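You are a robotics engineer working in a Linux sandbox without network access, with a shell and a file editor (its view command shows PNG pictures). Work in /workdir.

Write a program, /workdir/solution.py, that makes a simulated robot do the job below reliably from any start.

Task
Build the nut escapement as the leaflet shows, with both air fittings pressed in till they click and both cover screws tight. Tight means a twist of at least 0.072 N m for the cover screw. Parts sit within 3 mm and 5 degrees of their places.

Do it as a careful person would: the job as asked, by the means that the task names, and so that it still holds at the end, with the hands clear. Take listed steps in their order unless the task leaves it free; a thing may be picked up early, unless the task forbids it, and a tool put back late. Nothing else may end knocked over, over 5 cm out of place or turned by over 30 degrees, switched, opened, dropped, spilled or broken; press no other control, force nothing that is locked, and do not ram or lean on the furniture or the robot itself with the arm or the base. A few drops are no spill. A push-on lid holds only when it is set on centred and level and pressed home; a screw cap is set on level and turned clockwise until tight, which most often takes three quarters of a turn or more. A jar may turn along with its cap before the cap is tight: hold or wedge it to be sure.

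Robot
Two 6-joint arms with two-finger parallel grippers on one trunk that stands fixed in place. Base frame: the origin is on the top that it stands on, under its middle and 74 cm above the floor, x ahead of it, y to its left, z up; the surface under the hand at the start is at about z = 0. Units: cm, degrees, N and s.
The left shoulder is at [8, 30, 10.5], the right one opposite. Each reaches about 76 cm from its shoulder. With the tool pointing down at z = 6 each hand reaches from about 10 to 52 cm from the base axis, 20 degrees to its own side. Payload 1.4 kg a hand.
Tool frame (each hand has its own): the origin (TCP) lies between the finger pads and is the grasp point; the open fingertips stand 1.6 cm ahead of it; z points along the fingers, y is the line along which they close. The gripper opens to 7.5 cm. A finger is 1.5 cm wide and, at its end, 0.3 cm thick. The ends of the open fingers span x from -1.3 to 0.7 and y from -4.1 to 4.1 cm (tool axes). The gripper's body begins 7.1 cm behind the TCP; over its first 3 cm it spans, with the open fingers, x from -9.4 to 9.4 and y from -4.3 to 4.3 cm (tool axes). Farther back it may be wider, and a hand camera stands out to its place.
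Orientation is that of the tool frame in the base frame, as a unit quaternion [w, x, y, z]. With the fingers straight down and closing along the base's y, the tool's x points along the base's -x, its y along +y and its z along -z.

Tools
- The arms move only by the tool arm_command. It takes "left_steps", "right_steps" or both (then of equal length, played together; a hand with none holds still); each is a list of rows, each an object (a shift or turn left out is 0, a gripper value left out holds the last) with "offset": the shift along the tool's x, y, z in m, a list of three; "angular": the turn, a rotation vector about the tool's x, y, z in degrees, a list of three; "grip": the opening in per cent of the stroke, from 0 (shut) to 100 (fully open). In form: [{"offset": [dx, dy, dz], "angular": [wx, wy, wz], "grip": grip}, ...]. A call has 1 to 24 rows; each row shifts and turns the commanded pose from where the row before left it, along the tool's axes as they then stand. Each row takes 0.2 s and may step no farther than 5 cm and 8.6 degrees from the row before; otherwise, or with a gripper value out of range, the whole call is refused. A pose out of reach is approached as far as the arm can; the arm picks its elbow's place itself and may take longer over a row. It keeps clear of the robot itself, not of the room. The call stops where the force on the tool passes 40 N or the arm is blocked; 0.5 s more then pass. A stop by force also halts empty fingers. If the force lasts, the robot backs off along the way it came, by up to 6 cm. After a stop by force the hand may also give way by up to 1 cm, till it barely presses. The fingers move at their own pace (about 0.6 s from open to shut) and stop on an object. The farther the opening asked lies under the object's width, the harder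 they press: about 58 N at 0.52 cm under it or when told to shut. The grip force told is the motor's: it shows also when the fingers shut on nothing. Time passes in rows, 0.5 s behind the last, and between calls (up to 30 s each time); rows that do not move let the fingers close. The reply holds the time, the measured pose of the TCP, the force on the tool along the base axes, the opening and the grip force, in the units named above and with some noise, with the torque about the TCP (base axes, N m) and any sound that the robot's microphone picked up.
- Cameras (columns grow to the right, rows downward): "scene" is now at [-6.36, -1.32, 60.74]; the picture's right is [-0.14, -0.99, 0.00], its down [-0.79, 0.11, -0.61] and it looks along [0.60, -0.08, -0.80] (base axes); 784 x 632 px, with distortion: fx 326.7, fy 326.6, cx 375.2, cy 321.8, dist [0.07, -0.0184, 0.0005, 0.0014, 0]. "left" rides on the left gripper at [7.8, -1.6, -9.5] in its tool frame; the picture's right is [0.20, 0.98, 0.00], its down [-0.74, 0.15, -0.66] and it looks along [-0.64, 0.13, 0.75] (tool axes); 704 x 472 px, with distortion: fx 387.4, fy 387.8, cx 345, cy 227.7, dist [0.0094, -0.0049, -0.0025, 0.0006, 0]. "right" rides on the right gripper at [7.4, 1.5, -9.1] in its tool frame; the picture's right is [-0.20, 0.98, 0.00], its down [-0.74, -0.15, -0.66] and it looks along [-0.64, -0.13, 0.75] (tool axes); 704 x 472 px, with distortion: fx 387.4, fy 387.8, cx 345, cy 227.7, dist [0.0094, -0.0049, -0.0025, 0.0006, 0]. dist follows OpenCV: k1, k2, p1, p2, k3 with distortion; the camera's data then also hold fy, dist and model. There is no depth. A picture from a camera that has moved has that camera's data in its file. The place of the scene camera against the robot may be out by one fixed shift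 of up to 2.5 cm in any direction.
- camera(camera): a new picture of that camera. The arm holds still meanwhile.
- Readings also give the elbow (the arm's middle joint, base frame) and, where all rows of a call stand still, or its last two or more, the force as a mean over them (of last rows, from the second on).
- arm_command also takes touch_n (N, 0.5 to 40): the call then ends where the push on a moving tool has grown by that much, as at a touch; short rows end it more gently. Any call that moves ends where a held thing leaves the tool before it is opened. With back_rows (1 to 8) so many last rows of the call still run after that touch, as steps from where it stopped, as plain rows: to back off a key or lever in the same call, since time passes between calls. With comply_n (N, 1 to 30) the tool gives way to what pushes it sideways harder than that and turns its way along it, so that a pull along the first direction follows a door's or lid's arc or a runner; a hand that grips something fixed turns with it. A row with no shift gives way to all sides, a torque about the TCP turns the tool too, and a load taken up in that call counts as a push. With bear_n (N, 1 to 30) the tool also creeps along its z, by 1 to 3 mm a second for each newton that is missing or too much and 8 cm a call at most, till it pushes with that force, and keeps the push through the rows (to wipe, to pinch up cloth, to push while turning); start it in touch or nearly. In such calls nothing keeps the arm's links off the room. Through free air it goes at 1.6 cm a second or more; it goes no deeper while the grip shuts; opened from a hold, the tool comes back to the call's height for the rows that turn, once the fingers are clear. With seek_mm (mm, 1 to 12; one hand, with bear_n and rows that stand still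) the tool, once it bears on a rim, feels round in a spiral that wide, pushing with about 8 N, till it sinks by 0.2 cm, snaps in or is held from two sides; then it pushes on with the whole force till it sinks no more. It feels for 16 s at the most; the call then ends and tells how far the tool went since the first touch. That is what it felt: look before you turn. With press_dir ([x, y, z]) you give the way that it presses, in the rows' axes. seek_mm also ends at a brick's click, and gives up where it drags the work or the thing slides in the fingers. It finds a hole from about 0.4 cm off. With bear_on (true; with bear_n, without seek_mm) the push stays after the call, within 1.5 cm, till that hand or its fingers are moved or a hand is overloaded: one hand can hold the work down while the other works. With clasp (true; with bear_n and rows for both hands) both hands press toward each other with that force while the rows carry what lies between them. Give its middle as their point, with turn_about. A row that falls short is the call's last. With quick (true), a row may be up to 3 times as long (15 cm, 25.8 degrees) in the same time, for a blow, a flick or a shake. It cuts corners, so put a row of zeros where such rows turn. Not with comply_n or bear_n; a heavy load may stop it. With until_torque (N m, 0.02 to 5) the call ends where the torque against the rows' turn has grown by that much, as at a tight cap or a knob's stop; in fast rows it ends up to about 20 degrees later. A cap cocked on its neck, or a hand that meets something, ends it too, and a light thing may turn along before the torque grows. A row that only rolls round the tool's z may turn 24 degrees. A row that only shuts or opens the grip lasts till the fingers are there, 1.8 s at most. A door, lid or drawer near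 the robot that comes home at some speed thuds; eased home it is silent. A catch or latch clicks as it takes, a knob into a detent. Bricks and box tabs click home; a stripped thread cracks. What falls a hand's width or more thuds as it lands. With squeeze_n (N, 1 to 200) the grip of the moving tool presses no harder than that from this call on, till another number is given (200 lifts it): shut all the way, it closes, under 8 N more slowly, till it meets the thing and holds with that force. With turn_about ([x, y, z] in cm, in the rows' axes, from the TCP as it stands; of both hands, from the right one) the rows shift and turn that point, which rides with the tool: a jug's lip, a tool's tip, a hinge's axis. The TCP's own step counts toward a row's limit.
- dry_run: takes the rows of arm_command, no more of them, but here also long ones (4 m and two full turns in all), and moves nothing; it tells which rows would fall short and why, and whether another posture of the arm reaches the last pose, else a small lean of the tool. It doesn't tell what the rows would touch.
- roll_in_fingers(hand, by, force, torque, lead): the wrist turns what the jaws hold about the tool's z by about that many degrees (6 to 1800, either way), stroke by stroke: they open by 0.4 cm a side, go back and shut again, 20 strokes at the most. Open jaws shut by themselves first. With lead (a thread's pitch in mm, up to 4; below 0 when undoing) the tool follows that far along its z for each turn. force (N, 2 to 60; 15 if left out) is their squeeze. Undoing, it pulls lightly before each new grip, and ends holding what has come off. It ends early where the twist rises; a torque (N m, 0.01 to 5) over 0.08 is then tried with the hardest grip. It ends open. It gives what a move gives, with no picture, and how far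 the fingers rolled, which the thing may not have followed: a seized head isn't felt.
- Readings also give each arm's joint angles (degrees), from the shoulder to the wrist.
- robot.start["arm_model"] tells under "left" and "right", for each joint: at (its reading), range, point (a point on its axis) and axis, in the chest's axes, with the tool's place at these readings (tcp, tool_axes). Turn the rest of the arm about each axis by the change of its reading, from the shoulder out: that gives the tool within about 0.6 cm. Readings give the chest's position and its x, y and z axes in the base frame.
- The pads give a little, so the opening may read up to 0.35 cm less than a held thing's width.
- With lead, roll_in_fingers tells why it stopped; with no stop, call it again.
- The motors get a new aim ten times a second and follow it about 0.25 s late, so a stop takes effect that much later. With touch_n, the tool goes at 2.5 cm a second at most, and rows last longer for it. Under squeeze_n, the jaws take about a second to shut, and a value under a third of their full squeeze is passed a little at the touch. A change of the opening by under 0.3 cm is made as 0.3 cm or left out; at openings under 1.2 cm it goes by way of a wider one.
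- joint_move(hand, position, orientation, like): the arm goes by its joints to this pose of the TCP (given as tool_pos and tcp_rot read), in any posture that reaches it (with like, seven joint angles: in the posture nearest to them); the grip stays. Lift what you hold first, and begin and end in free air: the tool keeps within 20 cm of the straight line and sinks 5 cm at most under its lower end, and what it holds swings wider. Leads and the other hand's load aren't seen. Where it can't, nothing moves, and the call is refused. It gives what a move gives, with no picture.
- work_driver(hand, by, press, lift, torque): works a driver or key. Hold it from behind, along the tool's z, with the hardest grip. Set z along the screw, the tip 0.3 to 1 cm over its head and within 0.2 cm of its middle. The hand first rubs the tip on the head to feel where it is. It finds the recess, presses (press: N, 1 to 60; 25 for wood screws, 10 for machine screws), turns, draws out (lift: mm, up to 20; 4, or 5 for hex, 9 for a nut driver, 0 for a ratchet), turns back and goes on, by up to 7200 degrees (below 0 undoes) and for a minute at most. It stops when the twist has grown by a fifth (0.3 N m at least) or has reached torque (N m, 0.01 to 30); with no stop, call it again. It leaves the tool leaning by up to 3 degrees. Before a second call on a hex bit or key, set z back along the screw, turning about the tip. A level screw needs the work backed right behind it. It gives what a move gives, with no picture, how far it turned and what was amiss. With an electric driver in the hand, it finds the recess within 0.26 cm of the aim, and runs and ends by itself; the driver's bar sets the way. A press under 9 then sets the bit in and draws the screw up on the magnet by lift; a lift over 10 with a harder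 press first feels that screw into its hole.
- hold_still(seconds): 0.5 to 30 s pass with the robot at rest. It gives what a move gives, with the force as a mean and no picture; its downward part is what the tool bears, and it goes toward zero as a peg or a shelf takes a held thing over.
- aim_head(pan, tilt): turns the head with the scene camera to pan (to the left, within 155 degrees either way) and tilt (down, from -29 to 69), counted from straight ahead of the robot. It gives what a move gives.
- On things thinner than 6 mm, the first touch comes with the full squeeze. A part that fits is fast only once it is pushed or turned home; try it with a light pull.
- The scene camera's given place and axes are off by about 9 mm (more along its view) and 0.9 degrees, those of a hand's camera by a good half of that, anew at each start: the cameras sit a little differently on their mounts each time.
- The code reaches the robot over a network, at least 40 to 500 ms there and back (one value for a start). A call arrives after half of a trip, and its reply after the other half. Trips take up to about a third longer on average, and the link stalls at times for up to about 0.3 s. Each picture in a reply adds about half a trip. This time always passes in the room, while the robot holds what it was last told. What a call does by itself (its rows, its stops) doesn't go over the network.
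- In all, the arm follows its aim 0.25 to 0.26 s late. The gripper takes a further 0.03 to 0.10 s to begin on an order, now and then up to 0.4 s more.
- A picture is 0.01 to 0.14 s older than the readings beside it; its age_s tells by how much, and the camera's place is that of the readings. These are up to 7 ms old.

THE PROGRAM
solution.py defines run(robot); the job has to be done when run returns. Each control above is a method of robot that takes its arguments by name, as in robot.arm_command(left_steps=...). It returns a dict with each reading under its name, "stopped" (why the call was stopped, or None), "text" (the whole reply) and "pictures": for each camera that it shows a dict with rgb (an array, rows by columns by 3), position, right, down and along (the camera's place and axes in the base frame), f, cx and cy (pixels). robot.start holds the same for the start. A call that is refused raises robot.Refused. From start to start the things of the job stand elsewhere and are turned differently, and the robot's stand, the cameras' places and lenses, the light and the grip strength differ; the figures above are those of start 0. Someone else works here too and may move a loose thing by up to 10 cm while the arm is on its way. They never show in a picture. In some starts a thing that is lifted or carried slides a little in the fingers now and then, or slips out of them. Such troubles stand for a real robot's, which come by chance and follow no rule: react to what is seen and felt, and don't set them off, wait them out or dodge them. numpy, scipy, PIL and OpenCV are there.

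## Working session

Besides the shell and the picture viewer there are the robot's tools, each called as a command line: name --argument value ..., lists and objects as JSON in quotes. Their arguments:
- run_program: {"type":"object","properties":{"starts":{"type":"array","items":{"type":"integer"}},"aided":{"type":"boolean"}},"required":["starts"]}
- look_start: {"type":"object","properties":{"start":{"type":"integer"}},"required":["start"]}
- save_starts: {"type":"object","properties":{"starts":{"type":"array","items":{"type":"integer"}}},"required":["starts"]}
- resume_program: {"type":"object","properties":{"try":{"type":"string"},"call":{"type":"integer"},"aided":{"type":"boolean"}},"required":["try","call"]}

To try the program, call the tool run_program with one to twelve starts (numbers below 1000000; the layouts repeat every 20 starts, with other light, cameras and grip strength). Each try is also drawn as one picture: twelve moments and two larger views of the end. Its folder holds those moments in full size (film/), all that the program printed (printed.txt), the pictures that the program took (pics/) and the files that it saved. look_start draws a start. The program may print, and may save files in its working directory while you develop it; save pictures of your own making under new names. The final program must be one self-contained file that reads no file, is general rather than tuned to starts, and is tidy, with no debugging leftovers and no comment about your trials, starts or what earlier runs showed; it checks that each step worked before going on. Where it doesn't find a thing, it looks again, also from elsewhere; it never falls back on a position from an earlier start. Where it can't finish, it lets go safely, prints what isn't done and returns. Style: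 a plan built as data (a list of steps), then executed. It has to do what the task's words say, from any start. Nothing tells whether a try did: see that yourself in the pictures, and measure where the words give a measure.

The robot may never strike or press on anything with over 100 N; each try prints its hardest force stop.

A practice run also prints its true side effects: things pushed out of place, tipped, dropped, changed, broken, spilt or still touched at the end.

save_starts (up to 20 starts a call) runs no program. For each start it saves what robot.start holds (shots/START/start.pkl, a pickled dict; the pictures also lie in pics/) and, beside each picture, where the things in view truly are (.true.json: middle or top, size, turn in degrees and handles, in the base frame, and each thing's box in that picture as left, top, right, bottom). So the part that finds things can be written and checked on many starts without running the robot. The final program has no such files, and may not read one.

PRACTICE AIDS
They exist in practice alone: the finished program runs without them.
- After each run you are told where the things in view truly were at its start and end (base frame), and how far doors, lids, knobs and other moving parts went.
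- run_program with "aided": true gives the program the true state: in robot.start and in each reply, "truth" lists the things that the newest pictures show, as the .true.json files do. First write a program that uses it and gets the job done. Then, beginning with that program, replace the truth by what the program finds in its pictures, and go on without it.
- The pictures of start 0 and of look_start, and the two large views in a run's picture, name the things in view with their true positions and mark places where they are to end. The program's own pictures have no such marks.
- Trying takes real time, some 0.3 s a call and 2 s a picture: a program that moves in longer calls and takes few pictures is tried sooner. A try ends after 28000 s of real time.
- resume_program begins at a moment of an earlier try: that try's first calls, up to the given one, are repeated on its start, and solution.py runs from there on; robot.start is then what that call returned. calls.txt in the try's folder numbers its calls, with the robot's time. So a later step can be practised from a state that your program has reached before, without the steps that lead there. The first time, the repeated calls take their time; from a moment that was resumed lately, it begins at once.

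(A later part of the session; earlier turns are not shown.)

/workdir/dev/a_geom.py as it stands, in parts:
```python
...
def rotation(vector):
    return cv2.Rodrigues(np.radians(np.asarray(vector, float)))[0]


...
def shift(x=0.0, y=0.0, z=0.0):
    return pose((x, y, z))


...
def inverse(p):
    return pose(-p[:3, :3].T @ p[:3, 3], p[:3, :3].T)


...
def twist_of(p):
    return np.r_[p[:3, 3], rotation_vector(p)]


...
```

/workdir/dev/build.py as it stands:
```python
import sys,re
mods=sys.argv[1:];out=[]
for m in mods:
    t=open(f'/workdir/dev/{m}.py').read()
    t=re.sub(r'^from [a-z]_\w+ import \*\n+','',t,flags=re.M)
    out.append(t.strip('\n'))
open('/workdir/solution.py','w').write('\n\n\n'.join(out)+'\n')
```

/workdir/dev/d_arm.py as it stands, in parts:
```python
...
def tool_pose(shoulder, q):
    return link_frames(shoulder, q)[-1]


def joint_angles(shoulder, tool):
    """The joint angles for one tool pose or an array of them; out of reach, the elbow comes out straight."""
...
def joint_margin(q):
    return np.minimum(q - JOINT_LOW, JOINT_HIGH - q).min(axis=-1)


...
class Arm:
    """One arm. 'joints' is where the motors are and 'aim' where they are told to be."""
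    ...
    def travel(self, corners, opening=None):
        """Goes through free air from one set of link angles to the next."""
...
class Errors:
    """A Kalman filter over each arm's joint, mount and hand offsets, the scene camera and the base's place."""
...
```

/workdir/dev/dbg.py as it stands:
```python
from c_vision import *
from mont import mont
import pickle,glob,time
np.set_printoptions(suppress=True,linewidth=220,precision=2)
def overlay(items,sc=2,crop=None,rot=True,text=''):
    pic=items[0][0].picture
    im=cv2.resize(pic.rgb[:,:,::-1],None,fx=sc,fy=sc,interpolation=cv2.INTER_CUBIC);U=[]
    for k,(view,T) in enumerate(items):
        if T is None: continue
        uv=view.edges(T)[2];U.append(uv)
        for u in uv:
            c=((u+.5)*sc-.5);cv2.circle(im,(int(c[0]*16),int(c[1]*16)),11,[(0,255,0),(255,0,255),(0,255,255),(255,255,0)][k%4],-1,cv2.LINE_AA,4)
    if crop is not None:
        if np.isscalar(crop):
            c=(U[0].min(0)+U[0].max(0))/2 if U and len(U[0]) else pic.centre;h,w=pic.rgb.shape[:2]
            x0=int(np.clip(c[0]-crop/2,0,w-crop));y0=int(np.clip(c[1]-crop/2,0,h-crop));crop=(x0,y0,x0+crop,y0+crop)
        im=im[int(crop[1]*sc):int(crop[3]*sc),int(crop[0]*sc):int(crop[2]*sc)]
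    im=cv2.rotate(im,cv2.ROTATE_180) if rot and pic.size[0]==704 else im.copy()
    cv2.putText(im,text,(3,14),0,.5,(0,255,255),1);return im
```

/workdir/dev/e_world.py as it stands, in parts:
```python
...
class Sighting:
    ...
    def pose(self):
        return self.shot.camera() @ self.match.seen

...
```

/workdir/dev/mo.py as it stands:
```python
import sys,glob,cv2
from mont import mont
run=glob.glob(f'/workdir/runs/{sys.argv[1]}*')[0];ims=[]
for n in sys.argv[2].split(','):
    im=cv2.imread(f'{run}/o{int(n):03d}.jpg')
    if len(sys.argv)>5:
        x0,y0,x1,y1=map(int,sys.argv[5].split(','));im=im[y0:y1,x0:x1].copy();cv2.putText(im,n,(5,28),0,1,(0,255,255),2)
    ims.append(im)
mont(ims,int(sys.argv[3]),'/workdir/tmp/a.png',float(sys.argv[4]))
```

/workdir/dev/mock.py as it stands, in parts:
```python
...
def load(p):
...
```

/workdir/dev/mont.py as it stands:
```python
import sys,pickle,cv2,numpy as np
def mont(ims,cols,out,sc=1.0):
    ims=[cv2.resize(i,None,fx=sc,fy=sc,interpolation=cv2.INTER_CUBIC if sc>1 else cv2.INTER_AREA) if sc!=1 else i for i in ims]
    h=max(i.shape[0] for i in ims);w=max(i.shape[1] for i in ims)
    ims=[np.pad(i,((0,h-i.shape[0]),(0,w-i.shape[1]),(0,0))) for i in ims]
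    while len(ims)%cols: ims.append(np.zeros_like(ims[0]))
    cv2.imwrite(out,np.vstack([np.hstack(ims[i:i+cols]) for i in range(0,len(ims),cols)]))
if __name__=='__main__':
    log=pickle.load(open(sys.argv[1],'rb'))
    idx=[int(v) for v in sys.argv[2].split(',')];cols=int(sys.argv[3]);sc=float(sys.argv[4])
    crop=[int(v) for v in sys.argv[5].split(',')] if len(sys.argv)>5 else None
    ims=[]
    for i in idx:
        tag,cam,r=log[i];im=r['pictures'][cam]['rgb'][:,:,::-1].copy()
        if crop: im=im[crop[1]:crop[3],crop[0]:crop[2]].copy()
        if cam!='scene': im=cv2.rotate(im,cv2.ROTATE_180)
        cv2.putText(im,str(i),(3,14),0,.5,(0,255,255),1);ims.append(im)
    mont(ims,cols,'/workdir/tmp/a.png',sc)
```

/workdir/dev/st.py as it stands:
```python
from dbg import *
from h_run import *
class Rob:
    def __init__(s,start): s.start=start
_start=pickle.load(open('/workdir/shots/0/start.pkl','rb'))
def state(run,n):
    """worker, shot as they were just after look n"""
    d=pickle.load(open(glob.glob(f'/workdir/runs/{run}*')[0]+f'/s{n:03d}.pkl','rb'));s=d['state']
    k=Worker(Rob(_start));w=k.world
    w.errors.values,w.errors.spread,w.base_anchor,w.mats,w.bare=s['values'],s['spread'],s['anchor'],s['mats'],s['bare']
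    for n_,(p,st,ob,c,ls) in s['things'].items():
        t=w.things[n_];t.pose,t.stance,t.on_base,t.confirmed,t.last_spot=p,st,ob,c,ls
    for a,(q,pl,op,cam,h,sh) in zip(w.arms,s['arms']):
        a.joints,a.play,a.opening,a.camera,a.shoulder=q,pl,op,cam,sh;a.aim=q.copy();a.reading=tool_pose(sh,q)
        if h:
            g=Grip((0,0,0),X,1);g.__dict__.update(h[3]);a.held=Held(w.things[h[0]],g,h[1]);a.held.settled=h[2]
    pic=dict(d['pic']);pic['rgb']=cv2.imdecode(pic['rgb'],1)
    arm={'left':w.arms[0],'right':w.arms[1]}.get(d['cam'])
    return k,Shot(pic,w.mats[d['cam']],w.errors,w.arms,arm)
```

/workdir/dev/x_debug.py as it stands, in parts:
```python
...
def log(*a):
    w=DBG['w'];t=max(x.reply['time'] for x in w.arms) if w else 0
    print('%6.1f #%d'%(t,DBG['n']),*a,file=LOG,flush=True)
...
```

```bash
cd /workdir/runs/014_start24 && grep -v "  seen\|SWEEP\|forget\|LET_GO\|CLOSE_ON" log.txt | sed -n '6,400p' | sed 's/ in [0-9.]* out [0-9.]*//; s/  */ /g; s/array//g' | cut -c1-150 | awk '!/base \[/ || 1' | head -150
```

```text
 42.3 #8 base [ 2.31 -1.19 0.14 -1.29 -4.29 5.29] sup 0.85 vis 0.83 n 518 sd [0.012, 0.007, 0.015]
 48.5 #9 base [-0.43 -0.51 -0.11 -0.55 0.78 0.15] sup 0.88 vis 0.83 n 535 sd [0.006, 0.01, 0.012]
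 48.5 #9 plan plate ('left', ([0. , 0. , 0.4]), 'tilt 10', ([ 33., 4., 127., 63., 6., -25.])) True None
 79.8 #10 plan plate ('left', ([0. , 0. , 0.4]), 'tilt 10', ([ 33., 3., 126., 64., 5., -25.])) True None
 85.2 #11 trim True 0 [ 0.05 -0.01 0.05 0.09 -0.09 -0.12]
 91.1 #11 trim False 4 [ 0.14 0.14 0.1 0.34 -0.21 0.07] bias [ 0.17 0.04 -0.17 -0.02 0.4 0.2 ] fr [0.46 0.65 0.92 0.7 0.33 0.67]
 93.3 #11 closed 4.78 4.8
 93.3 #11 ENTER
 103.2 #12 held plate [-0.07 0.01 -0.01 -0.03 0.08 0.06] sup 0.94 n 201 open 4.78
 103.2 #12 base [-0.05 0.03 0.05 0.14 0.2 0.04] sup 0.90 vis 0.17 n 102 sd [0.015, 0.011, 0.017]
 111.7 #12 trim False 6 [ 0.06 -0.12 0.01 0.12 -0.23 0.12] bias [ 0.05 -1.11 -0.49 1.22 -1.15 0.07] fr [0.46 0.84 0.91 0.75 0.66 0.56]
 111.7 #13 held plate [-0.06 0.01 -0.01 -0.02 0.14 0.09] sup 0.94 n 200 open 4.78
 111.7 #13 base [ 0.03 -0.04 0.02 -0.02 -0.02 0.03] sup 0.91 vis 0.23 n 135 sd [0.012, 0.009, 0.014]
 114.3 #13 trim True 2 [ 0.04 -0.03 0.03 0.14 -0.04 -0.14]
 116.3 #13 height 2.11 off [-0.03 -0.03 2.11 -0.38 0.21 0.2 ] lag [-0.29 0.21 0.22 0.48 -0.46 -0.27] F [ 0.6 0.6 -2.4]
 118.5 #13 height 0.13 off [-0.01 0.07 0.13 -0. 0.4 -0.11] lag [-0.32 -0.42 1.11 -0.43 -1.52 0.71] F [ 0.1 0.4 -1.4]
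 123.2 #14 base [-0.02 -0.01 -0.01 0.05 0.08 0.06] sup 0.92 vis 0.60 n 358 sd [0.008, 0.007, 0.013]
 123.2 #14 SITS plate True [ 0.05 0.04 0.02 -0.02 -0.03 -0.09] sup 0.96
 123.2 #14 plan first rail ('left', ([0. , 0. , 0.5]), 'tilt 0', ([ 18., 3., 125., 57., 1., -42.])) True None
 130.2 #15 plan first rail ('left', ([0. , 0. , 0.5]), 'tilt 0', ([ 17., 3., 124., 57., 1., -41.])) True None
 135.0 #16 trim True 0 [-0.06 -0.01 0.11 0.06 -0.13 0.05]
 140.9 #16 trim False 4 [-0.02 -0.07 -0.1 0.1 0.02 -0.12] bias [ 0.09 -0.35 0.23 -0.32 0.03 0.08] fr [0.44 0.7 0.95 0.67 0.65 0.53]
 143.0 #16 closed 1.46 1.5
 143.0 #16 ENTER
 152.9 #17 held first rail [-0. 0.01 -0.01 0.04 -0.24 0.22] sup 0.93 n 123 open 1.46
 152.9 #17 base [ 0.15 0.16 0.03 0.29 -0.2 -0. ] sup 0.91 vis 0.31 n 196 sd [0.01, 0.01, 0.017]
 160.2 #17 trim True 5 [-0.05 0. -0.05 -0.34 0.47 0.12]
 160.2 #18 held first rail [-0. 0.02 -0.01 -0.24 -0.28 0.24] sup 0.92 n 123 open 1.46
 160.2 #18 base [-0.02 -0.03 0.02 -0.04 0. 0.04] sup 0.91 vis 0.30 n 190 sd [0.011, 0.009, 0.015]
 165.2 #18 trim True 4 [-0.01 0.01 -0. 0.04 0.19 -0.01]
 167.2 #18 height 1.20 off [ 0.11 0.04 1.2 -0.42 0.24 -0.06] lag [ 0.37 0.44 -0.58 -0.34 0.04 0.52] F [-3.2 1.7 -1.6]
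 168.8 #18 height -0.01 off [-0.05 0.03 -0.01 0.12 -0.05 0.15] lag [ 0.28 0.47 0.9 -0.72 -0.84 0.55] F [ 0.3 -0.5 0.8]
 173.8 #19 base [-0.02 -0.01 -0.01 -0. 0.01 -0. ] sup 0.92 vis 0.54 n 343 sd [0.01, 0.007, 0.013]
 173.8 #19 SITS first rail True [-0.03 0.01 0.01 0.03 0.02 0.28] sup 0.94
 173.8 #19 plan second rail ('left', ([0. , 0. , 0.5]), 'tilt 0', ([ 11., 10., 116., 58., 1., -48.])) True None
 181.0 #20 plan second rail ('left', ([0. , 0. , 0.5]), 'tilt 0', ([ 11., 10., 117., 58., 1., -48.])) True None
 188.2 #21 trim False 3 [-0.19 -0.29 -0.1 -0.4 0.37 -0.11] bias [ 0.44 -0.29 0.15 -0.26 0.08 0.17] fr [0.41 0.77 0.83 0.59 0.58 0.55]
 194.3 #21 trim False 4 [-0.05 -0.03 -0.07 0.16 0.58 0.14] bias [ 0.36 -0.24 0.07 -0.2 0.09 0.18] fr [0.44 0.83 0.8 0.59 0.58 0.55]
 196.5 #21 closed 1.46 1.5
 196.5 #21 ENTER
 205.1 #22 held second rail [-0.1 0.01 -0.02 -0.03 0.1 -0.06] sup 0.93 n 127 open 1.46
 205.1 #22 base [ 0.07 0.07 -0.01 0.16 -0.14 -0.1 ] sup 0.92 vis 0.31 n 194 sd [0.015, 0.006, 0.014]
 207.8 #22 trim True 1 [ 0.02 0.01 -0. 0.21 -0.61 -0.19]
 207.8 #23 held second rail [-0.1 0.01 -0.02 -0.13 0.04 -0.01] sup 0.92 n 127 open 1.46
 207.8 #23 base [-0.02 -0.09 -0. -0.1 -0.02 0.07] sup 0.92 vis 0.32 n 197 sd [0.012, 0.006, 0.012]
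 210.4 #23 trim True 2 [-0.02 0.03 0.02 0.39 -0.5 -0.1 ]
 212.4 #23 height 0.86 off [-0.01 -0.02 0.86 -1.32 0.25 0.21] lag [ 0.42 0.31 1. -0.4 0.15 0.84] F [ 0.4 -1.3 1.4]
 213.8 #23 height 0.04 off [-0.11 0.01 0.04 -0.01 0.16 0.14] lag [-0.41 -0.99 1.33 -1.39 -0.79 -0.32] F [ 4.5 -1.3 1.7]
 218.9 #24 base [-0.03 -0.03 0. -0.01 0.04 0.07] sup 0.92 vis 0.50 n 311 sd [0.012, 0.006, 0.013]
 218.9 #24 SITS second rail True [-0.04 -0.05 0.01 0.06 -0. 0.07] sup 0.95
 218.9 #24 plan guide ('left', ([0. , 0. , 0.9]), 'tilt 10', ([-64., 14., 113., 48., 1., 2.])) True None
 221.7 #25 plan guide ('left', ([0. , 0. , 0.9]), 'tilt 10', ([-64., 14., 113., 48., 1., 2.])) True None
 227.3 #26 trim True 1 [ 0.05 -0.06 0.08 0.2 0.17 -0.26]
 228.9 #26 trim True 0 [ 0.05 -0.06 -0.06 0.39 0.21 -0.1 ]
 231.1 #26 closed 1.9 2.0
 231.1 #26 ENTER
 237.6 #27 held guide [ 0.1 0.01 -0.02 -0.02 0.03 0.04] sup 0.91 n 118 open 1.9
 237.6 #27 base [ 0.09 -0.02 -0.05 -0.07 -0.13 -0.12] sup 0.87 vis 0.40 n 253 sd [0.009, 0.012, 0.013]
 246.2 #27 trim True 6 [ 0. -0.01 -0.03 0.38 -0.31 0.15]
 246.2 #28 held guide [ 0.1 0.01 -0.01 0.05 0.01 0.15] sup 0.90 n 118 open 1.88
 246.2 #28 base [ 0.03 -0.05 0.01 -0.06 -0.08 0.07] sup 0.89 vis 0.38 n 243 sd [0.009, 0.011, 0.012]
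 253.8 #28 trim False 6 [ 0.05 -0.06 0.05 -0.3 -0.1 -0. ] bias [-0. -0.44 0.59 -0.59 0.02 0.08] fr [0.45 0.98 1.03 0.61 0.61 0.72]
 255.8 #28 height 1.01 off [ 0.07 -0.01 1.01 0.05 -0.81 0.21] lag [-0.18 0.93 -0.13 0.04 -0.12 -0.33] F [-1.9 2.7 -0.7]
 257.4 #28 height -0.03 off [ 0.07 0.07 -0.03 -0.03 -0.28 -0.03] lag [ 0.55 0.63 1.72 -1.56 0.86 0.84] F [ 0.7 -1. 6.7]
 262.1 #29 base [ 0. -0.01 0.02 0.06 -0.13 -0.05] sup 0.88 vis 0.50 n 317 sd [0.008, 0.011, 0.013]
 262.1 #29 SITS guide True [ 0.03 0.04 0.01 -0.05 -0.04 -0.01] sup 0.95
 262.1 #29 plan shuttle ('left', ([0. , 0.36, 2.75]), 'tilt 10', ([-71., 43., 65., 67., -1., -14.])) True None
 265.6 #30 plan shuttle ('left', ([0. , 0.36, 2.75]), 'tilt 10', ([-71., 42., 66., 66., -1., -13.])) True None
 270.2 #31 trim True 0 [ 0. -0.07 0.23 -0.45 -0.27 -0.12]
 276.1 #31 trim False 4 [ 0.05 -0.09 0.02 -0.2 -0.14 -0.09] bias [ 0.09 -0.72 0.83 -0.73 -0.11 0.17] fr [0.4 1.07 0.93 0.67 0.55 0.75]
 278.2 #31 closed 2.28 2.4
 278.2 #31 ENTER
 284.9 #32 held shuttle [ 0.61 -0.01 1.69 31.68 -0.23 177.04] sup 0.93 n 166 open 2.28
 284.9 #32 base [-0.11 -0.04 -0.11 -0.21 0.12 -0.03] sup 0.89 vis 0.41 n 261 sd [0.008, 0.011, 0.013]
 292.3 #32 trim True 5 [ 0.01 -0. 0.01 0.49 -0.08 0.07]
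 292.3 #33 held shuttle [ 0.61 -0.01 1.69 31.67 -0.18 177.09] sup 0.94 n 166 open 2.28
 292.3 #33 base [ 0. -0.02 -0.03 -0.01 0.04 -0.07] sup 0.88 vis 0.37 n 236 sd [0.007, 0.01, 0.011]
 298.5 #33 trim True 5 [ 0.02 -0.02 0.04 0.61 -0.23 -0.06]
 300.5 #33 height 1.34 off [-0.06 0.05 1.34 -0.85 -0.15 0.3 ] lag [ 0.15 0.94 0.9 -0.05 -0.5 -0.33] F [-0.6 -0.5 1.5]
 302.1 #33 height 0.45 off [-0.17 -0.16 0.45 -0.28 -0.11 0.37] lag [-0.52 1.29 2.04 -2.21 -0.77 -0.15] F [ 2.7 -0.9 10.5]
 305.4 #33 height 0.44 off [-0.14 -0.17 0.44 -0.12 -0.01 -0.08] lag [-0.34 1.46 2.44 -2.69 0.32 0.67] F [ 2.4 0. 10.1]
 308.8 #33 height 0.43 off [-0.11 -0.18 0.43 0.1 -0.22 0.11] lag [-0.32 2. 2.86 -3.37 0.31 -0.47] F [ 2. -0.6 13.1]
 312.2 #33 height 0.40 off [-0.09 -0.13 0.4 0.66 -0.64 -0.32] lag [-0.41 2.93 2.95 -3.63 0.27 0.46] F [ 0.5 0.3 15.9]
 315.8 #33 trim False 3 [ 0.01 -0.05 -0.61 0.84 0.83 0.08] bias [ 0.12 0.27 0.62 -0.52 -0.01 -0.04] fr [0.41 1.35 0.89 0.64 0.52 0.83]
 317.2 #33 height 0.82 off [-0.02 0.08 0.82 0.41 -0.35 0.22] lag [-0.42 2.5 0.73 -2.51 -0.54 -0.78] F [-4.3 3.3 6.9]
 320.6 #33 height 0.78 off [-0.04 0.04 0.78 0.54 -0.09 -0.45] lag [-0.21 2.65 2.88 -3.04 0.72 0.39] F [ 0. 1.1 13. ]
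 324.0 #33 height -0.05 off [ 0.07 -0.02 -0.05 -0.31 -0.85 0.46] lag [ 0.12 2.29 2.53 -2.59 -0.33 -0.7 ] F [ 0.3 -1.7 13.2]
 327.8 #34 base [-0. 0.01 0.01 0.11 -0.06 0.12] sup 0.87 vis 0.40 n 254 sd [0.008, 0.012, 0.013]
 327.8 #34 SITS shuttle True [ 0.04 0.03 0.01 0.13 0.05 -0.04] sup 0.94
 327.8 #34 plan cylinder ('right', ([ 0. , -0.2, 1.7]), 'tilt 0', ([ 5., 23., 99., 63., -0., -14.])) False [ 35.52 -44.33 0. ]
 336.0 #35 plan cylinder ('right', ([ 0. , -0.2, 1.7]), 'tilt 0', ([ 6., 21., 103., 62., 0., -14.])) False [ 35.52 -42.33 0. ]
 343.3 #36 trim False 3 [ 0.17 0.11 0.13 0.08 -0.24 0.05] bias [-0.36 0.22 -0.33 -0.06 0.07 -0.2 ] fr [0.4 0.99 0.86 0.54 0.47 0.81]
 349.6 #36 trim False 4 [ 0.02 0.02 0.07 -0.22 -0.35 -0.33] bias [-0.36 -0.16 -0.2 -0.1 -0.02 -0.08] fr [0.4 1.1 0.88 0.63 0.53 0.77]
 351.8 #36 closed 2.96 3.0
 351.8 #36 SET_DOWN
 358.1 #37 held cylinder [-0.05 -0.02 -0. 0.01 -0.1 0.34] sup 0.94 n 171 open 2.96
 364.6 #37 plan cylinder ('right', ([ 0. , -0.2, 1.7]), 'tilt 20', ([-18., 15., 111., 59., 20., 87.])) True None
 371.1 #38 plan cylinder ('right', ([ 0. , -0.2, 1.7]), 'tilt 20', ([-19., 14., 112., 59., 21., 87.])) True None
 374.8 #39 trim True 0 [-0.07 -0.04 -0.05 0.23 0.15 -0.15]
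 381.1 #39 trim True 4 [-0.05 -0.06 -0.02 0.08 0.11 0.08]
 383.3 #39 closed 2.96 3.0
 383.3 #39 ENTER
 390.6 #40 held cylinder [-0.06 -0.04 0. 0.58 -0.03 -0.12] sup 0.88 n 183 open 2.96
 390.6 #40 base [ 0.23 0.09 -0.06 -0.09 -0.2 0.03] sup 0.86 vis 0.09 n 55 sd [0.033, 0.086, 0.062]
 399.2 #40 trim False 6 [-0. 0.06 0.27 0.56 -0.3 0.09] bias [-0.13 -0.1 -1.51 -0.23 0.11 0.03] fr [0.32 1.44 0.97 0.8 0.82 0.76]
 399.2 #41 held cylinder [-0.06 -0.04 0.02 0.51 -0.21 -0.14] sup 0.89 n 183 open 2.96
 399.2 #41 base [ 0.04 -0.02 0.02 -0.07 0.02 -0. ] sup 0.88 vis 0.09 n 49 sd [0.041, 0.091, 0.063]
 403.0 #41 trim True 3 [-0.05 -0.04 0.05 0.13 0.05 -0.11]
 403.0 #42 held cylinder [-0.06 -0.04 -0. 0.47 -0.12 -0.11] sup 0.89 n 183 open 2.96
 403.0 #42 base [ 0.02 -0.01 0.02 -0.04 0.04 -0.01] sup 0.88 vis 0.09 n 50 sd [0.042, 0.092, 0.064]
 405.7 #42 trim True 2 [ 0.03 0.02 0.03 0.25 -0.23 -0.24]
 407.7 #42 height 1.21 off [-0.25 0.14 1.21 0.02 0.3 0.3 ] lag [-0.44 1.72 0.46 -0.84 -0.42 -0.6 ] F [-3.9 -3.9 2.2]
 415.9 #42 trim False 6 [-0.05 -0.08 -0.07 -0.17 -0.17 0.26] bias [-0.13 -0.45 -1.51 -0.47 0.22 -0.05] fr [0.32 1.56 0.97 0.53 0.67 0.63]
 417.9 #42 height 1.25 off [-0.32 0.23 1.25 0.18 0.65 -0.17] lag [-0.28 1.64 -0.24 -0.32 -0.36 0.36] F [0.4 2.6 3.2]
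 420.3 #42 trim True 1 [-0.02 0.02 0.1 0.1 -0.42 -0.24]
 422.3 #42 height 0.76 off [ 0.02 -0.03 0.76 -0.97 -0.22 0.29] lag [-0.21 1.37 -0.06 -0.21 -0.1 -0.38] F [-1.5 -1.4 1. ]
 423.6 #42 height 0.22 off [ 0.02 0.05 0.22 -0.33 0.03 -0.24] lag [ 0.36 -2.56 1.25 -2.5 1.13 0.55] F [6.1 7.5 0.6]
 427.0 #42 height 0.15 off [0.01 0.08 0.15 0.43 0.2 0.18] lag [ 0.22 -1.49 -0.31 -1.28 0.77 -0.27] F [ 2.4 3.6 -0.8]
 430.8 #43 base [-0.01 -0. 0. 0.02 -0.04 0.08] sup 0.89 vis 0.09 n 51 sd [0.046, 0.099, 0.082]
 430.8 #43 SITS cylinder True [-0.04 0.03 0.06 -0. -0.17 0.06] sup 0.88
 430.8 #43 plan cover ('left', ([0. , 0. , 0.4]), 'tilt 20', ([13., 39., 76., 49., 2., 4.])) False [38. 49. 0.]
 441.2 #44 plan cover ('left', ([0. , 0. , 0.4]), 'tilt 20', ([14., 41., 72., 51., 3., 6.])) False [38. 49. 0.]
 452.2 #45 trim True 3 [-0.07 -0.04 -0.08 -0.48 0.11 -0.16]
 457.3 #45 trim True 3 [-0.06 0.04 -0. 0.35 0.13 0.24]
 459.5 #45 closed 4.72 4.8
 459.5 #45 SET_DOWN
 467.4 #46 held cover [-0.18 0.28 -0.84 30.77 0.26 84.64] sup 0.90 n 256 open 4.72
 473.7 #46 plan cover ('left', ([0. , 0. , 0.4]), 'tilt 0', ([23., 26., 98., 61., 0., 84.])) True None
 480.3 #47 plan cover ('left', ([0. , 0. , 0.4]), 'tilt 0', ([23., 26., 98., 61., 0., 84.])) True None
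 486.2 #48 trim True 0 [ 0.06 -0.02 -0.05 0.13 -0. 0.09]
 487.8 #48 trim True 0 [ 0.07 0.02 0. 0.18 -0.15 -0.05]
 489.9 #48 closed 4.72 4.8
 489.9 #48 ENTER
 496.9 #49 held cover [ 0.04 0.01 -0.02 0.08 0.08 -0.08] sup 0.92 n 242 open 4.72
 496.9 #49 base [-0.09 0.03 -0.06 -0.04 0.13 0.06] sup 0.88 vis 0.10 n 61 sd [0.022, 0.013, 0.022]
 504.3 #49 trim True 5 [-0.01 -0.01 -0.08 0.37 -0.23 -0.18]
 504.3 #50 held cover [ 0.04 0.02 -0.01 0.23 0.01 -0.05] sup 0.91 n 241 open 4.72
 504.3 #50 base [ 0.02 -0.06 -0.04 -0.09 -0.03 0.05] sup 0.87 vis 0.10 n 65 sd [0.018, 0.013, 0.02]
 508.1 #50 trim True 3 [ 0.02 -0.02 -0.01 -0.53 -0.01 -0.09]
 510.1 #50 height 0.22 off [-0.16 -0.03 0.22 -0.83 1.38 0.11] lag [-0.26 0.23 1.13 0.03 -0.58 -0.27] F [0.3 1.2 1.2]
 511.3 #50 height 0.07 off [ 0.09 0.07 0.07 -0.06 0.09 -0.12] lag [ 0.43 -1.75 1.82 -1.72 0.39 0.81] F [ 2.2 -2.5 2.2]
 515.2 #51 base [ 0.03 0.03 0.02 0.01 -0.02 0.05] sup 0.92 vis 0.14 n 92 sd [0.035, 0.009, 0.02]
 515.2 #51 SITS cover True [ 0.04 0.05 0.04 -0.01 -0.18 -0.05] sup 0.89
 515.2 #51 plan sensor ('left', ([0., 0., 4.]), 'tilt 10', ([-53., 38., 71., 67., -3., -28.])) True None
 521.2 #52 plan sensor ('left', ([0., 0., 4.]), 'tilt 10', ([-53., 37., 71., 67., -3., -27.])) True None
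 526.7 #53 trim True 0 [ 0.09 0.01 0.05 -0.09 -0.06 0.07]
 530.9 #53 trim True 2 [ 0.08 -0.04 -0.03 -0.47 -0.35 -0.01]
 533.0 #53 closed 1.2 1.36
 533.0 #53 ENTER
 538.2 #54 held sensor [ 0.55 -0.01 3.37 -2.51 9.29 -29.86] sup 0.86 n 81 open 1.2
```

```bash
cd /workdir/runs; cat > /workdir/dev/lg.sh <<'E'
#!/bin/sh
# lg.sh run from to
grep -v "${4:-  seen}\|SWEEP\|LET_GO\|CLOSE_ON" /workdir/runs/$1*/log.txt | awk -v a=$2 -v b=$3 '$1>=a && $1<=b' | sed 's/ out [0-9.]*//; s/  */ /g; s/array//g; s/\[ /[/g; s/ \]/]/g' | cut -c1-${5:-170}
E
chmod +x /workdir/dev/lg.sh; /workdir/dev/lg.sh 014_start24 538 600; /workdir/dev/lg.sh 014_start22 200 300 xxx; /workdir/dev/lg.sh 014_start20 40 300 xxx | grep -i "plate\|setback"
```

```text
 538.2 #54 held sensor [0.55 -0.01 3.37 -2.51 9.29 -29.86] sup 0.86 n 81 open 1.2
 538.2 #54 base [-0.07 0.05 0.02 0.01 0.03 0.01] sup 0.90 in 0.87 vis 0.23 n 150 sd [0.012, 0.014, 0.018]
 538.2 #54 host cover [-2.7 -3.21 3.65 0.02 -0.15 -0.17]
 547.2 #54 trim False 6 [-0.04 0. 0.05 0.58 0.03 -0.22] bias [0.01 -0.73 0.87 -0.62 -0.04 0.22] fr [0.37 0.98 0.91 0.66 0.6 0.72]
 547.2 #55 held sensor [0.56 -0.01 3.37 -2.58 9.34 -29.86] sup 0.88 n 81 open 1.2
 547.2 #55 base [0.03 -0.08 -0.04 -0.13 0.03 -0.02] sup 0.91 in 0.86 vis 0.26 n 164 sd [0.011, 0.013, 0.016]
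 547.2 #55 host cover [-2.7 -3.2 3.65 0.03 -0.14 -0.15]
 554.8 #55 trim False 6 [0.04 -0.1 0.01 0.54 -0.14 -0.06] bias [0.01 -0.82 0.87 -0.55 -0.04 0.24] fr [0.37 0.91 0.91 0.7 0.6 0.64]
 556.7 #55 height 1.29 off [-0.07 0.15 1.29 -0.08 0.75 -0.25] lag [0.05 0.38 1.52 -0.04 -0.56 0.48] F [0.4 -0.8 1.5]
 558.7 #55 height -0.06 off [0.05 0.14 -0.06 0.09 -0.08 0.3] lag [-0.55 -1.62 1.76 -1.35 -0.51 -0.31] F [4. -1. 1.1]
 563.0 #56 base [-0.06 0.05 0.03 0.01 0.02 0.08] sup 0.90 in 0.87 vis 0.23 n 145 sd [0.012, 0.013, 0.018]
 563.0 #56 SITS sensor True [-0.02 0.06 -0.01 -0.18 -0.13 -3.41] sup 0.86
 204.2 #24 base [0.01 0.08 0.07 0.08 -0.1 0.01] sup 0.89 in 0.90 vis 0.53 n 338 sd [0.015, 0.007, 0.014]
 204.2 #24 SITS first rail True [0.01 -0.03 0.01 0.01 -0.03 0.1] sup 0.93
 204.2 #24 plan second rail ('left', ([0. , 0. , 0.5]), 'tilt 10', ([-22., 4., 121., 50., 12., 64.])) True None
 207.8 #25 seen second rail [31.28 21.3 1.68] yaw 92 tilt 0 sup 0.95 in 1.00 vis 0.76 
 207.8 #25 seen cover [43.58 15.76 1.74] yaw -91 tilt 8 sup 0.90 in 0.52 vis 0.67 loose
 207.8 #25 seen plate rest [29.28 21.24 0.49] yaw 91 tilt 0 sup 0.63 in 0.90 vis 0.65 
 207.8 #25 plan second rail ('left', ([0. , 0. , 0.5]), 'tilt 10', ([-22., 3., 122., 50., 12., 64.])) True None
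 211.4 #26 seen second rail [31.24 21.37 1.67] yaw 92 tilt 0 sup 0.92 in 0.98 vis 0.90 
 212.9 #26 trim True 0 [-0.03 0.03 -0.11 0.22 0.2 -0.05]
 219.6 #26 trim True 4 [0.04 -0.01 -0. 0.17 0.33 0.01]
 222.0 #26 forget second rail
 222.0 #26 closed 1.46 1.5
 222.0 #26 ENTER
 228.4 #27 held second rail [0.05 0.01 -0.01 0.45 -0.05 0.15] sup 0.90 n 123 open 1.46
 228.4 #27 base [-0.04 -0.01 -0.09 -0.05 0.05 0.07] sup 0.88 in 0.89 vis 0.33 n 202 sd [0.016, 0.006, 0.012]
 238.0 #27 trim False 6 [0.15 -0.08 -0.07 0.06 -0.32 -0.19] bias [0.2 -0.45 -0.6 0.12 -0.08 0.2] fr [0.36 1.22 0.99 0.54 0.44 0.69]
 238.0 #28 held second rail [0.06 0.01 -0.03 0.36 0.03 0.18] sup 0.91 n 123 open 1.46
 238.0 #28 base [0.04 -0.05 0.12 0.03 -0.2 -0.08] sup 0.89 in 0.93 vis 0.32 n 198 sd [0.016, 0.006, 0.011]
 241.0 #28 trim True 2 [0.02 -0.04 0.03 -0. -0. 0.04]
 243.1 #28 height 1.13 off [0.02 0.06 1.13 0.35 -0.39 0.11] lag [-0.1 0.95 -0.1 -0.31 0.42 -0.39] F [-0.1 0.9 0.8]
 244.8 #28 height -0.01 off [0.04 0.05 -0.01 0.4 -0.47 -0.07] lag [-0.1 0.33 1.3 -1.66 0.4 0.71] F [-0.1 1. 1.5]
 250.4 #29 base [0.01 0.01 0.01 -0.04 -0.07 0.01] sup 0.88 in 0.92 vis 0.46 n 282 sd [0.016, 0.006, 0.014]
 250.4 #29 SITS second rail True [-0.04 0.03 0.02 -0.04 -0.05 0.01] sup 0.94
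 250.4 #29 plan guide ('left', ([0. , 0. , 0.9]), 'tilt 30', ([-78., 47., 61., 53., 28., 51.])) True None
 253.9 #30 seen guide [12.79 -21.15 0.88] yaw 133 tilt 0 sup 0.94 in 0.98 vis 0.68 
 253.9 #30 seen first fitting [17.87 -28.5 0.53] yaw 155 tilt 88 sup 0.90 in 0.87 vis 1.00 
 253.9 #30 plan guide ('left', ([0. , 0. , 0.9]), 'tilt 30', ([-78., 48., 61., 53., 29., 52.])) True None
 255.9 #30 CALL arm_command stopped in row 4 (left hand): the arm was blocked (arm near the robot's body); the commanded pose is now the measured one | ['stops so far: 1'
 255.9 #30 SETBACK the left arm was stopped
 255.9 #30 RECOVER
 259.6 #30 plan guide ('left', ([0. , 0. , 0.9]), 'tilt 30', ([-78., 48., 61., 53., 29., 52.])) True None
 260.6 #30 CALL joint_move None | ['stops so far: 1']
 261.7 #31 seen guide [12.79 -21.17 0.9] yaw 134 tilt 0 sup 0.94 in 0.97 vis 0.67 
 261.7 #31 seen first fitting [17.89 -28.55 0.54] yaw 155 tilt 88 sup 0.90 in 0.87 vis 1.00 
 261.7 #31 plan guide ('left', ([0. , 0. , 0.9]), 'tilt 30', ([-78., 48., 61., 53., 29., 52.])) True None
 263.6 #32 seen guide [12.8 -21.13 0.88] yaw 134 tilt 0 sup 0.93 in 0.95 vis 0.64 
 269.2 #32 trim False 3 [0.24 -0.52 -2.34 2.19 -0.56 0.14] bias [-0.04 0.95 -2.13 0.42 0.06 -0.01] fr [0.38 1.53 1.39 0.59 0.48 0.72]
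 276.1 #32 trim False 4 [0.28 -1.33 -2.19 0.82 -0.48 -0.07] bias [-0.04 1.94 -3.03 0.4 -0.2 0.19] fr [0.38 1.75 1.33 0.6 0.56 0.92]
 278.4 #32 SETBACK the fingers missed the guide
 278.4 #32 RECOVER
 291.6 #32 CALL joint_move None | ['stops so far: 1']
 46.1 #9 seen plate [17.85 16.08 1.41] yaw 82 tilt 0 sup 0.94 in 0.89 vis 1.00 
 79.7 #11 seen plate [17.68 16.52 2.76] yaw 81 tilt 2 sup 0.95 in 0.88 vis 0.86 loose
 94.6 #13 plan plate None True None
 94.6 #13 SETBACK no grasp fits the plate where it lies
 101.5 #13 plan plate None True None
 101.5 #13 SETBACK no grasp fits the plate where it lies
```

```bash
cd /workdir/dev; ./lg.sh 014_start20 0 300 xxx | cut -c1-140; python3 mo.py 014_start20 10,11,12,13 2 0.5; cp ../tmp/a.png ../tmp/b.png; python3 mo.py 014_start22 30,32 2 0.5
```

```text
 0.9 #0 CALL joint_move None | []
 5.9 #2 CALL joint_move None | []
 9.6 #5 base [-0. 0. 1.13 0.45 0.94 0.01] sup 0.93 in 0.96 vis 1.00 n 640 sd [0.032, 0.099, 0.143]
 9.6 #5 seen leaflet [62.09 -3.83 13.35] yaw -89 tilt 0 sup 0.96 in 0.94 vis 1.00 
 21.3 #6 base [-0.19 1.34 -0.19 -3.67 0.24 -2.25] sup 0.90 in 0.96 vis 0.78 n 502 sd [0.007, 0.014, 0.016]
 27.3 #7 base [-0.16 -0.1 0.07 -0.39 0.77 -0.79] sup 0.93 in 0.93 vis 0.88 n 551 sd [0.012, 0.007, 0.016]
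 40.1 #8 base [-1.07 -0.65 0.66 3.91 1.97 -0.27] sup 0.88 in 0.98 vis 0.85 n 536 sd [0.011, 0.009, 0.017]
 46.1 #9 base [-0.72 0.3 0.26 1.18 1.56 -0.75] sup 0.92 in 0.98 vis 0.84 n 536 sd [0.008, 0.009, 0.015]
 46.1 #9 seen leaflet [63.5 -5.44 13.39] yaw -89 tilt 0 sup 0.96 in 0.94 vis 1.00 
 46.1 #9 seen guide [22.81 -28.02 0.9] yaw 132 tilt 0 sup 0.95 in 0.85 vis 1.00 
 46.1 #9 seen driver [48.07 1.47 1.54] yaw -93 tilt 0 sup 0.90 in 0.77 vis 0.97 
 46.1 #9 seen plate [17.85 16.08 1.41] yaw 82 tilt 0 sup 0.94 in 0.89 vis 1.00 
 46.1 #9 seen stand [37.36 -31.84 1.2] yaw -91 tilt 0 sup 0.95 in 0.90 vis 1.00 
 46.1 #9 seen first rail [24.22 15.11 1.65] yaw 82 tilt 0 sup 0.94 in 0.90 vis 1.00 
 46.1 #9 seen second rail [29.38 14.74 0.61] yaw 82 tilt 0 sup 0.94 in 0.94 vis 1.00 
 46.1 #9 seen cover [41.82 29.78 0.97] yaw -54 tilt 0 sup 0.73 in 0.80 vis 1.00 
 46.1 #9 seen cover rest [38.26 20.99 0.34] yaw 79 tilt 0 sup 0.93 in 0.83 vis 1.00 
 46.1 #9 seen holder [44.95 -27.84 1.29] yaw 91 tilt 0 sup 0.94 in 0.89 vis 1.00 
 46.1 #9 seen shuttle [18.78 1.88 1.39] yaw 161 tilt 0 sup 0.92 in 0.94 vis 1.00 
 46.1 #9 seen cylinder [25.45 -44.39 1.31] yaw -31 tilt 0 sup 0.93 in 0.84 vis 1.00 
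 46.1 #9 seen sensor [44.11 -17.73 2.56] yaw 46 tilt 0 sup 0.92 in 0.55 vis 1.00 
 46.1 #9 seen first fitting [20.7 -20.38 0.57] yaw -59 tilt 88 sup 0.89 in 0.85 vis 1.00 
 46.1 #9 seen second fitting [53.04 -32.93 0.58] yaw 141 tilt 88 sup 0.91 in 0.77 vis 0.95 
 71.6 #10 seen cylinder [24.47 -45.95 1.4] yaw -30 tilt 0 sup 0.93 in 0.86 vis 0.64 
 79.7 #11 seen plate [17.68 16.52 2.76] yaw 81 tilt 2 sup 0.95 in 0.88 vis 0.86 loose
 79.7 #11 seen first rail [24.15 15.52 2.78] yaw 81 tilt 2 sup 0.95 in 0.78 vis 0.74 loose
 86.3 #12 seen guide [22.28 -28.61 0.9] yaw 132 tilt 0 sup 0.95 in 0.95 vis 0.77 
 86.3 #12 seen first fitting [20.16 -20.86 0.55] yaw -54 tilt 88 sup 0.90 in 0.94 vis 1.00 
 94.6 #13 seen first rail [24.42 14.76 1.68] yaw 82 tilt 0 sup 0.96 in 0.84 vis 0.73 
 94.6 #13 seen second rail [28.96 14.11 1.68] yaw 82 tilt 0 sup 0.95 in 0.80 vis 1.00 
 94.6 #13 seen cover [42.27 29.56 0.87] yaw -55 tilt 0 sup 0.89 in 0.85 vis 1.00 
 94.6 #13 seen cover rest [38.94 20.43 -0.02] yaw 79 tilt 1 sup 0.92 in 0.90 vis 0.65 loose
 94.6 #13 plan plate None True None
 94.6 #13 SETBACK no grasp fits the plate where it lies
 94.6 #13 RECOVER
 101.5 #13 plan plate None True None
 101.5 #13 SETBACK no grasp fits the plate where it lies
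 101.5 #13 RECOVER
```

View /workdir/tmp/b.png

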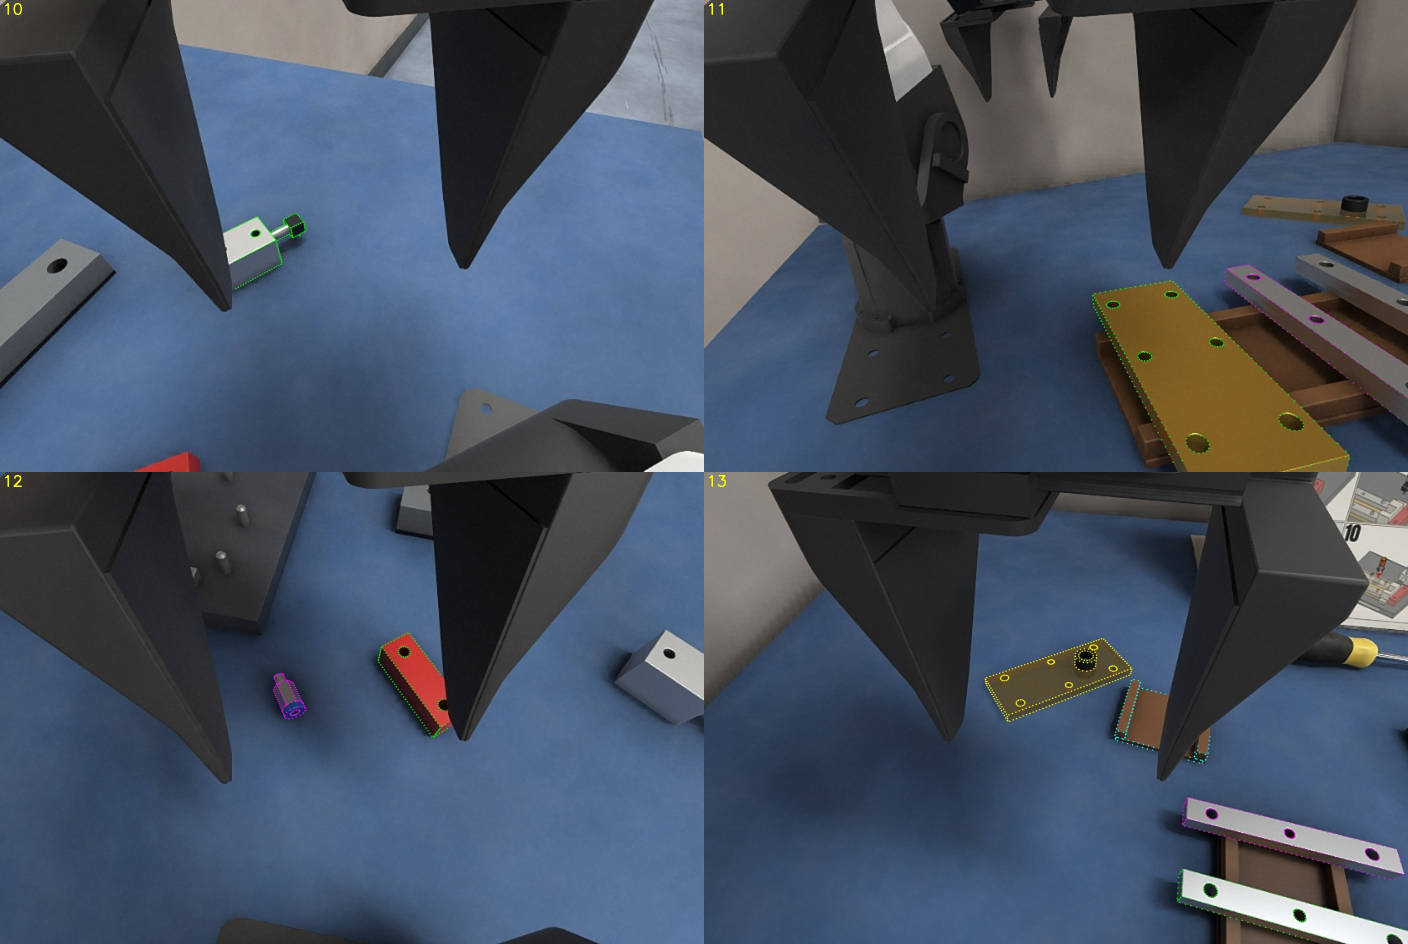

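View /workdir/runs/014_start22/film/11_292s.png

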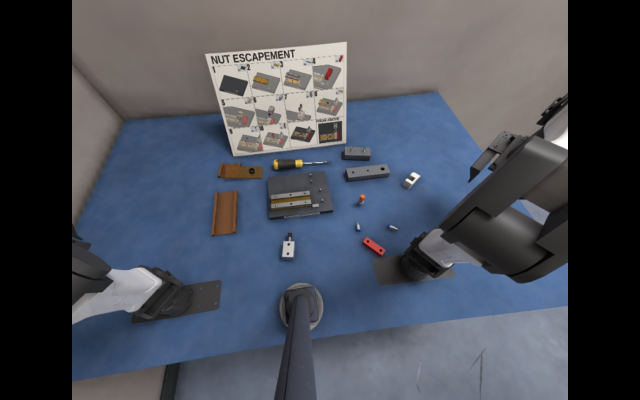

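```bash
cd /workdir/dev && cat > p6.py <<'E'
import pickle
def run(robot):
    e=Errors();a=Arm(robot,'left',e);b=Arm(robot,'right',e);out=[]
    b.travel([np.array([-52.,-20,118,60,0,0])]);a.travel([np.array([-30.,10,95,65,0,0])],2.5)
    start=tool_pose(a.shoulder,a.aim)
    rng=np.random.default_rng(1)
    for centre,count in (((6,30),900),((6,-30),500),((-4,0),200)):
      n=0
      while n<count:
        r=rng.uniform(7.5,15)+2*(centre[1]==0);az=rng.uniform(-1.6,1.6)
        p=np.array([centre[0]+r*np.cos(az),centre[1]+r*np.sin(az),rng.uniform(1.2,3)+rng.uniform(0,7)*(rng.random()<.3)])
        R=rotation(np.r_[rng.normal(0,20,2),0])@rotation(Y*180)@rotation(Z*rng.uniform(-180,180))
        q=joint_angles(a.shoulder,pose(p,R))
        if joint_margin(q)<1: continue
        n+=1
        rows=[];last=start;up=joint_angles(a.shoulder,shift(z=5)@pose(p,R))
        mid=(a.aim+q)/2;mid[1]-=10
        for qq in (mid,q):
            G=tool_pose(a.shoulder,qq);s=twist_of(inverse(last)@G);last=G
            rows.append({'offset':(s[:3]/100).tolist(),'angular':s[3:].tolist()})
        try: t=robot.dry_run(left_steps=rows)['text']
        except robot.Refused as x: t='REF '+str(x)
        out.append((centre,q,t))
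    pickle.dump((out,b.joints),open('dry.pkl','wb'))
E
python3 build.py a_geom d_arm p6
```

```text
(no output)
```

run_program --starts '[24]' --aided true

```text
start 24: the program ran to its end; ended at 115 s after 1604 calls; force stops 0; side effects: none; picture: runs/015_start24/film.png
truly, at the start (base frame, cm): brass wear plate middle [21.6, 37.4, 1.6], turned -121.0 degrees; track rail middle [27.1, 34.0, 1.7], turned -121.0 degrees; track rail middle [31.1, 31.6, 1.7], turned -121.0 degrees; amber cover middle [51.3, 41.4, 0.9], turned -172.0 degrees; white shuttle middle [17.9, -11.9, 1.4], turned -147.0 degrees; red guide middle [17.9, 2.2, 0.9], turned -156.0 degrees; air cylinder middle [35.5, -27.6, 1.4], turned 104.0 degrees; orange sensor middle [29.2, -4.7, 2.6], turned 155.0 degrees; air fitting middle [34.1, -5.3, 0.6], turned -75.0 degrees; air fitting middle [28.4, -27.5, 0.6], turned -142.0 degrees; cover screw middle [45.9, -8.5, 2.4], turned -77.0 degrees; cover screw middle [46.9, -12.8, 2.4], turned -77.0 degrees; cover rest middle [44.5, 34.6, 0.6], turned -96.0 degrees; bench screwdriver middle [47.2, 17.8, 1.5], turned -86.0 degrees; plate rest middle [25.4, 35.0, 0.6], turned -121.0 degrees; fitting stand middle [37.6, -12.7, 1.2], turned -86.0 degrees
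truly, at the end (base frame, cm): brass wear plate middle [21.6, 37.4, 1.6], turned -121.0 degrees; track rail middle [27.1, 34.0, 1.7], turned -121.0 degrees; track rail middle [31.1, 31.6, 1.7], turned -121.0 degrees; amber cover middle [51.3, 41.4, 0.9], turned -172.0 degrees; white shuttle middle [17.9, -11.9, 1.4], turned -147.0 degrees; red guide middle [17.9, 2.2, 0.9], turned -156.0 degrees; air cylinder middle [35.5, -27.6, 1.4], turned 104.0 degrees; orange sensor middle [29.2, -4.7, 2.6], turned 155.0 degrees; air fitting middle [34.1, -5.3, 0.6], turned -75.0 degrees; air fitting middle [28.4, -27.5, 0.6], turned -142.0 degrees; cover screw middle [45.9, -8.5, 2.4], turned -77.0 degrees; cover screw middle [46.9, -12.8, 2.4], turned -77.0 degrees; escapement base middle [32.8, 12.2, 2.2], turned -90.0 degrees; bench screwdriver middle [47.2, 17.8, 1.5], turned -86.0 degrees; plate rest middle [25.4, 35.0, 0.6], turned -121.0 degrees; cover rest middle [44.5, 34.6, 0.6], turned -96.0 degrees
```

```bash
cd /workdir/dev && cat > t20.py <<'E'
from st import *
import collections,re
D,qb=pickle.load(open('../runs/015_start24/dry.pkl','rb'))
c=collections.Counter((c,re.sub(r'[-\d.]*\d','#',t)[:150]) for c,q,t in D)
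for k,v in sorted(c.items()): print(v,k)
E
python3 t20.py
```

```text
91 ((-4, 0), 'every row is in reach')
1 ((-4, 0), 'left hand would fall short: row # (row #: the arm would meet the other arm; short by # cm and # degrees; another posture of the arm reaches the last p')
1 ((-4, 0), 'left hand would fall short: row # (row #: the arm would meet the other arm; short by # cm and # degrees; no clear posture reaches the last pose from h')
11 ((-4, 0), "left hand would fall short: row # (row #: the arm would meet the robot's body; short by # cm and # degrees; another posture of the arm reaches the las")
96 ((-4, 0), "left hand would fall short: row # (row #: the arm would meet the robot's body; short by # cm and # degrees; no clear posture reaches the last pose fro")
194 ((6, -30), 'every row is in reach')
2 ((6, -30), 'left hand would fall short: row # (row #: the arm would meet the other arm; short by # cm and # degrees; another posture of the arm reaches the last p')
169 ((6, -30), 'left hand would fall short: row # (row #: the arm would meet the other arm; short by # cm and # degrees; no clear posture reaches the last pose from h')
1 ((6, -30), "left hand would fall short: row # (row #: the arm would meet the robot's body; short by # cm and # degrees; another posture of the arm reaches the las")
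134 ((6, -30), "left hand would fall short: row # (row #: the arm would meet the robot's body; short by # cm and # degrees; no clear posture reaches the last pose fro")
501 ((6, 30), 'every row is in reach')
7 ((6, 30), "left hand would fall short: row # (row #: the arm would meet the robot's body; short by # cm and # degrees; another posture of the arm reaches the las")
392 ((6, 30), "left hand would fall short: row # (row #: the arm would meet the robot's body; short by # cm and # degrees; no clear posture reaches the last pose fro")
```

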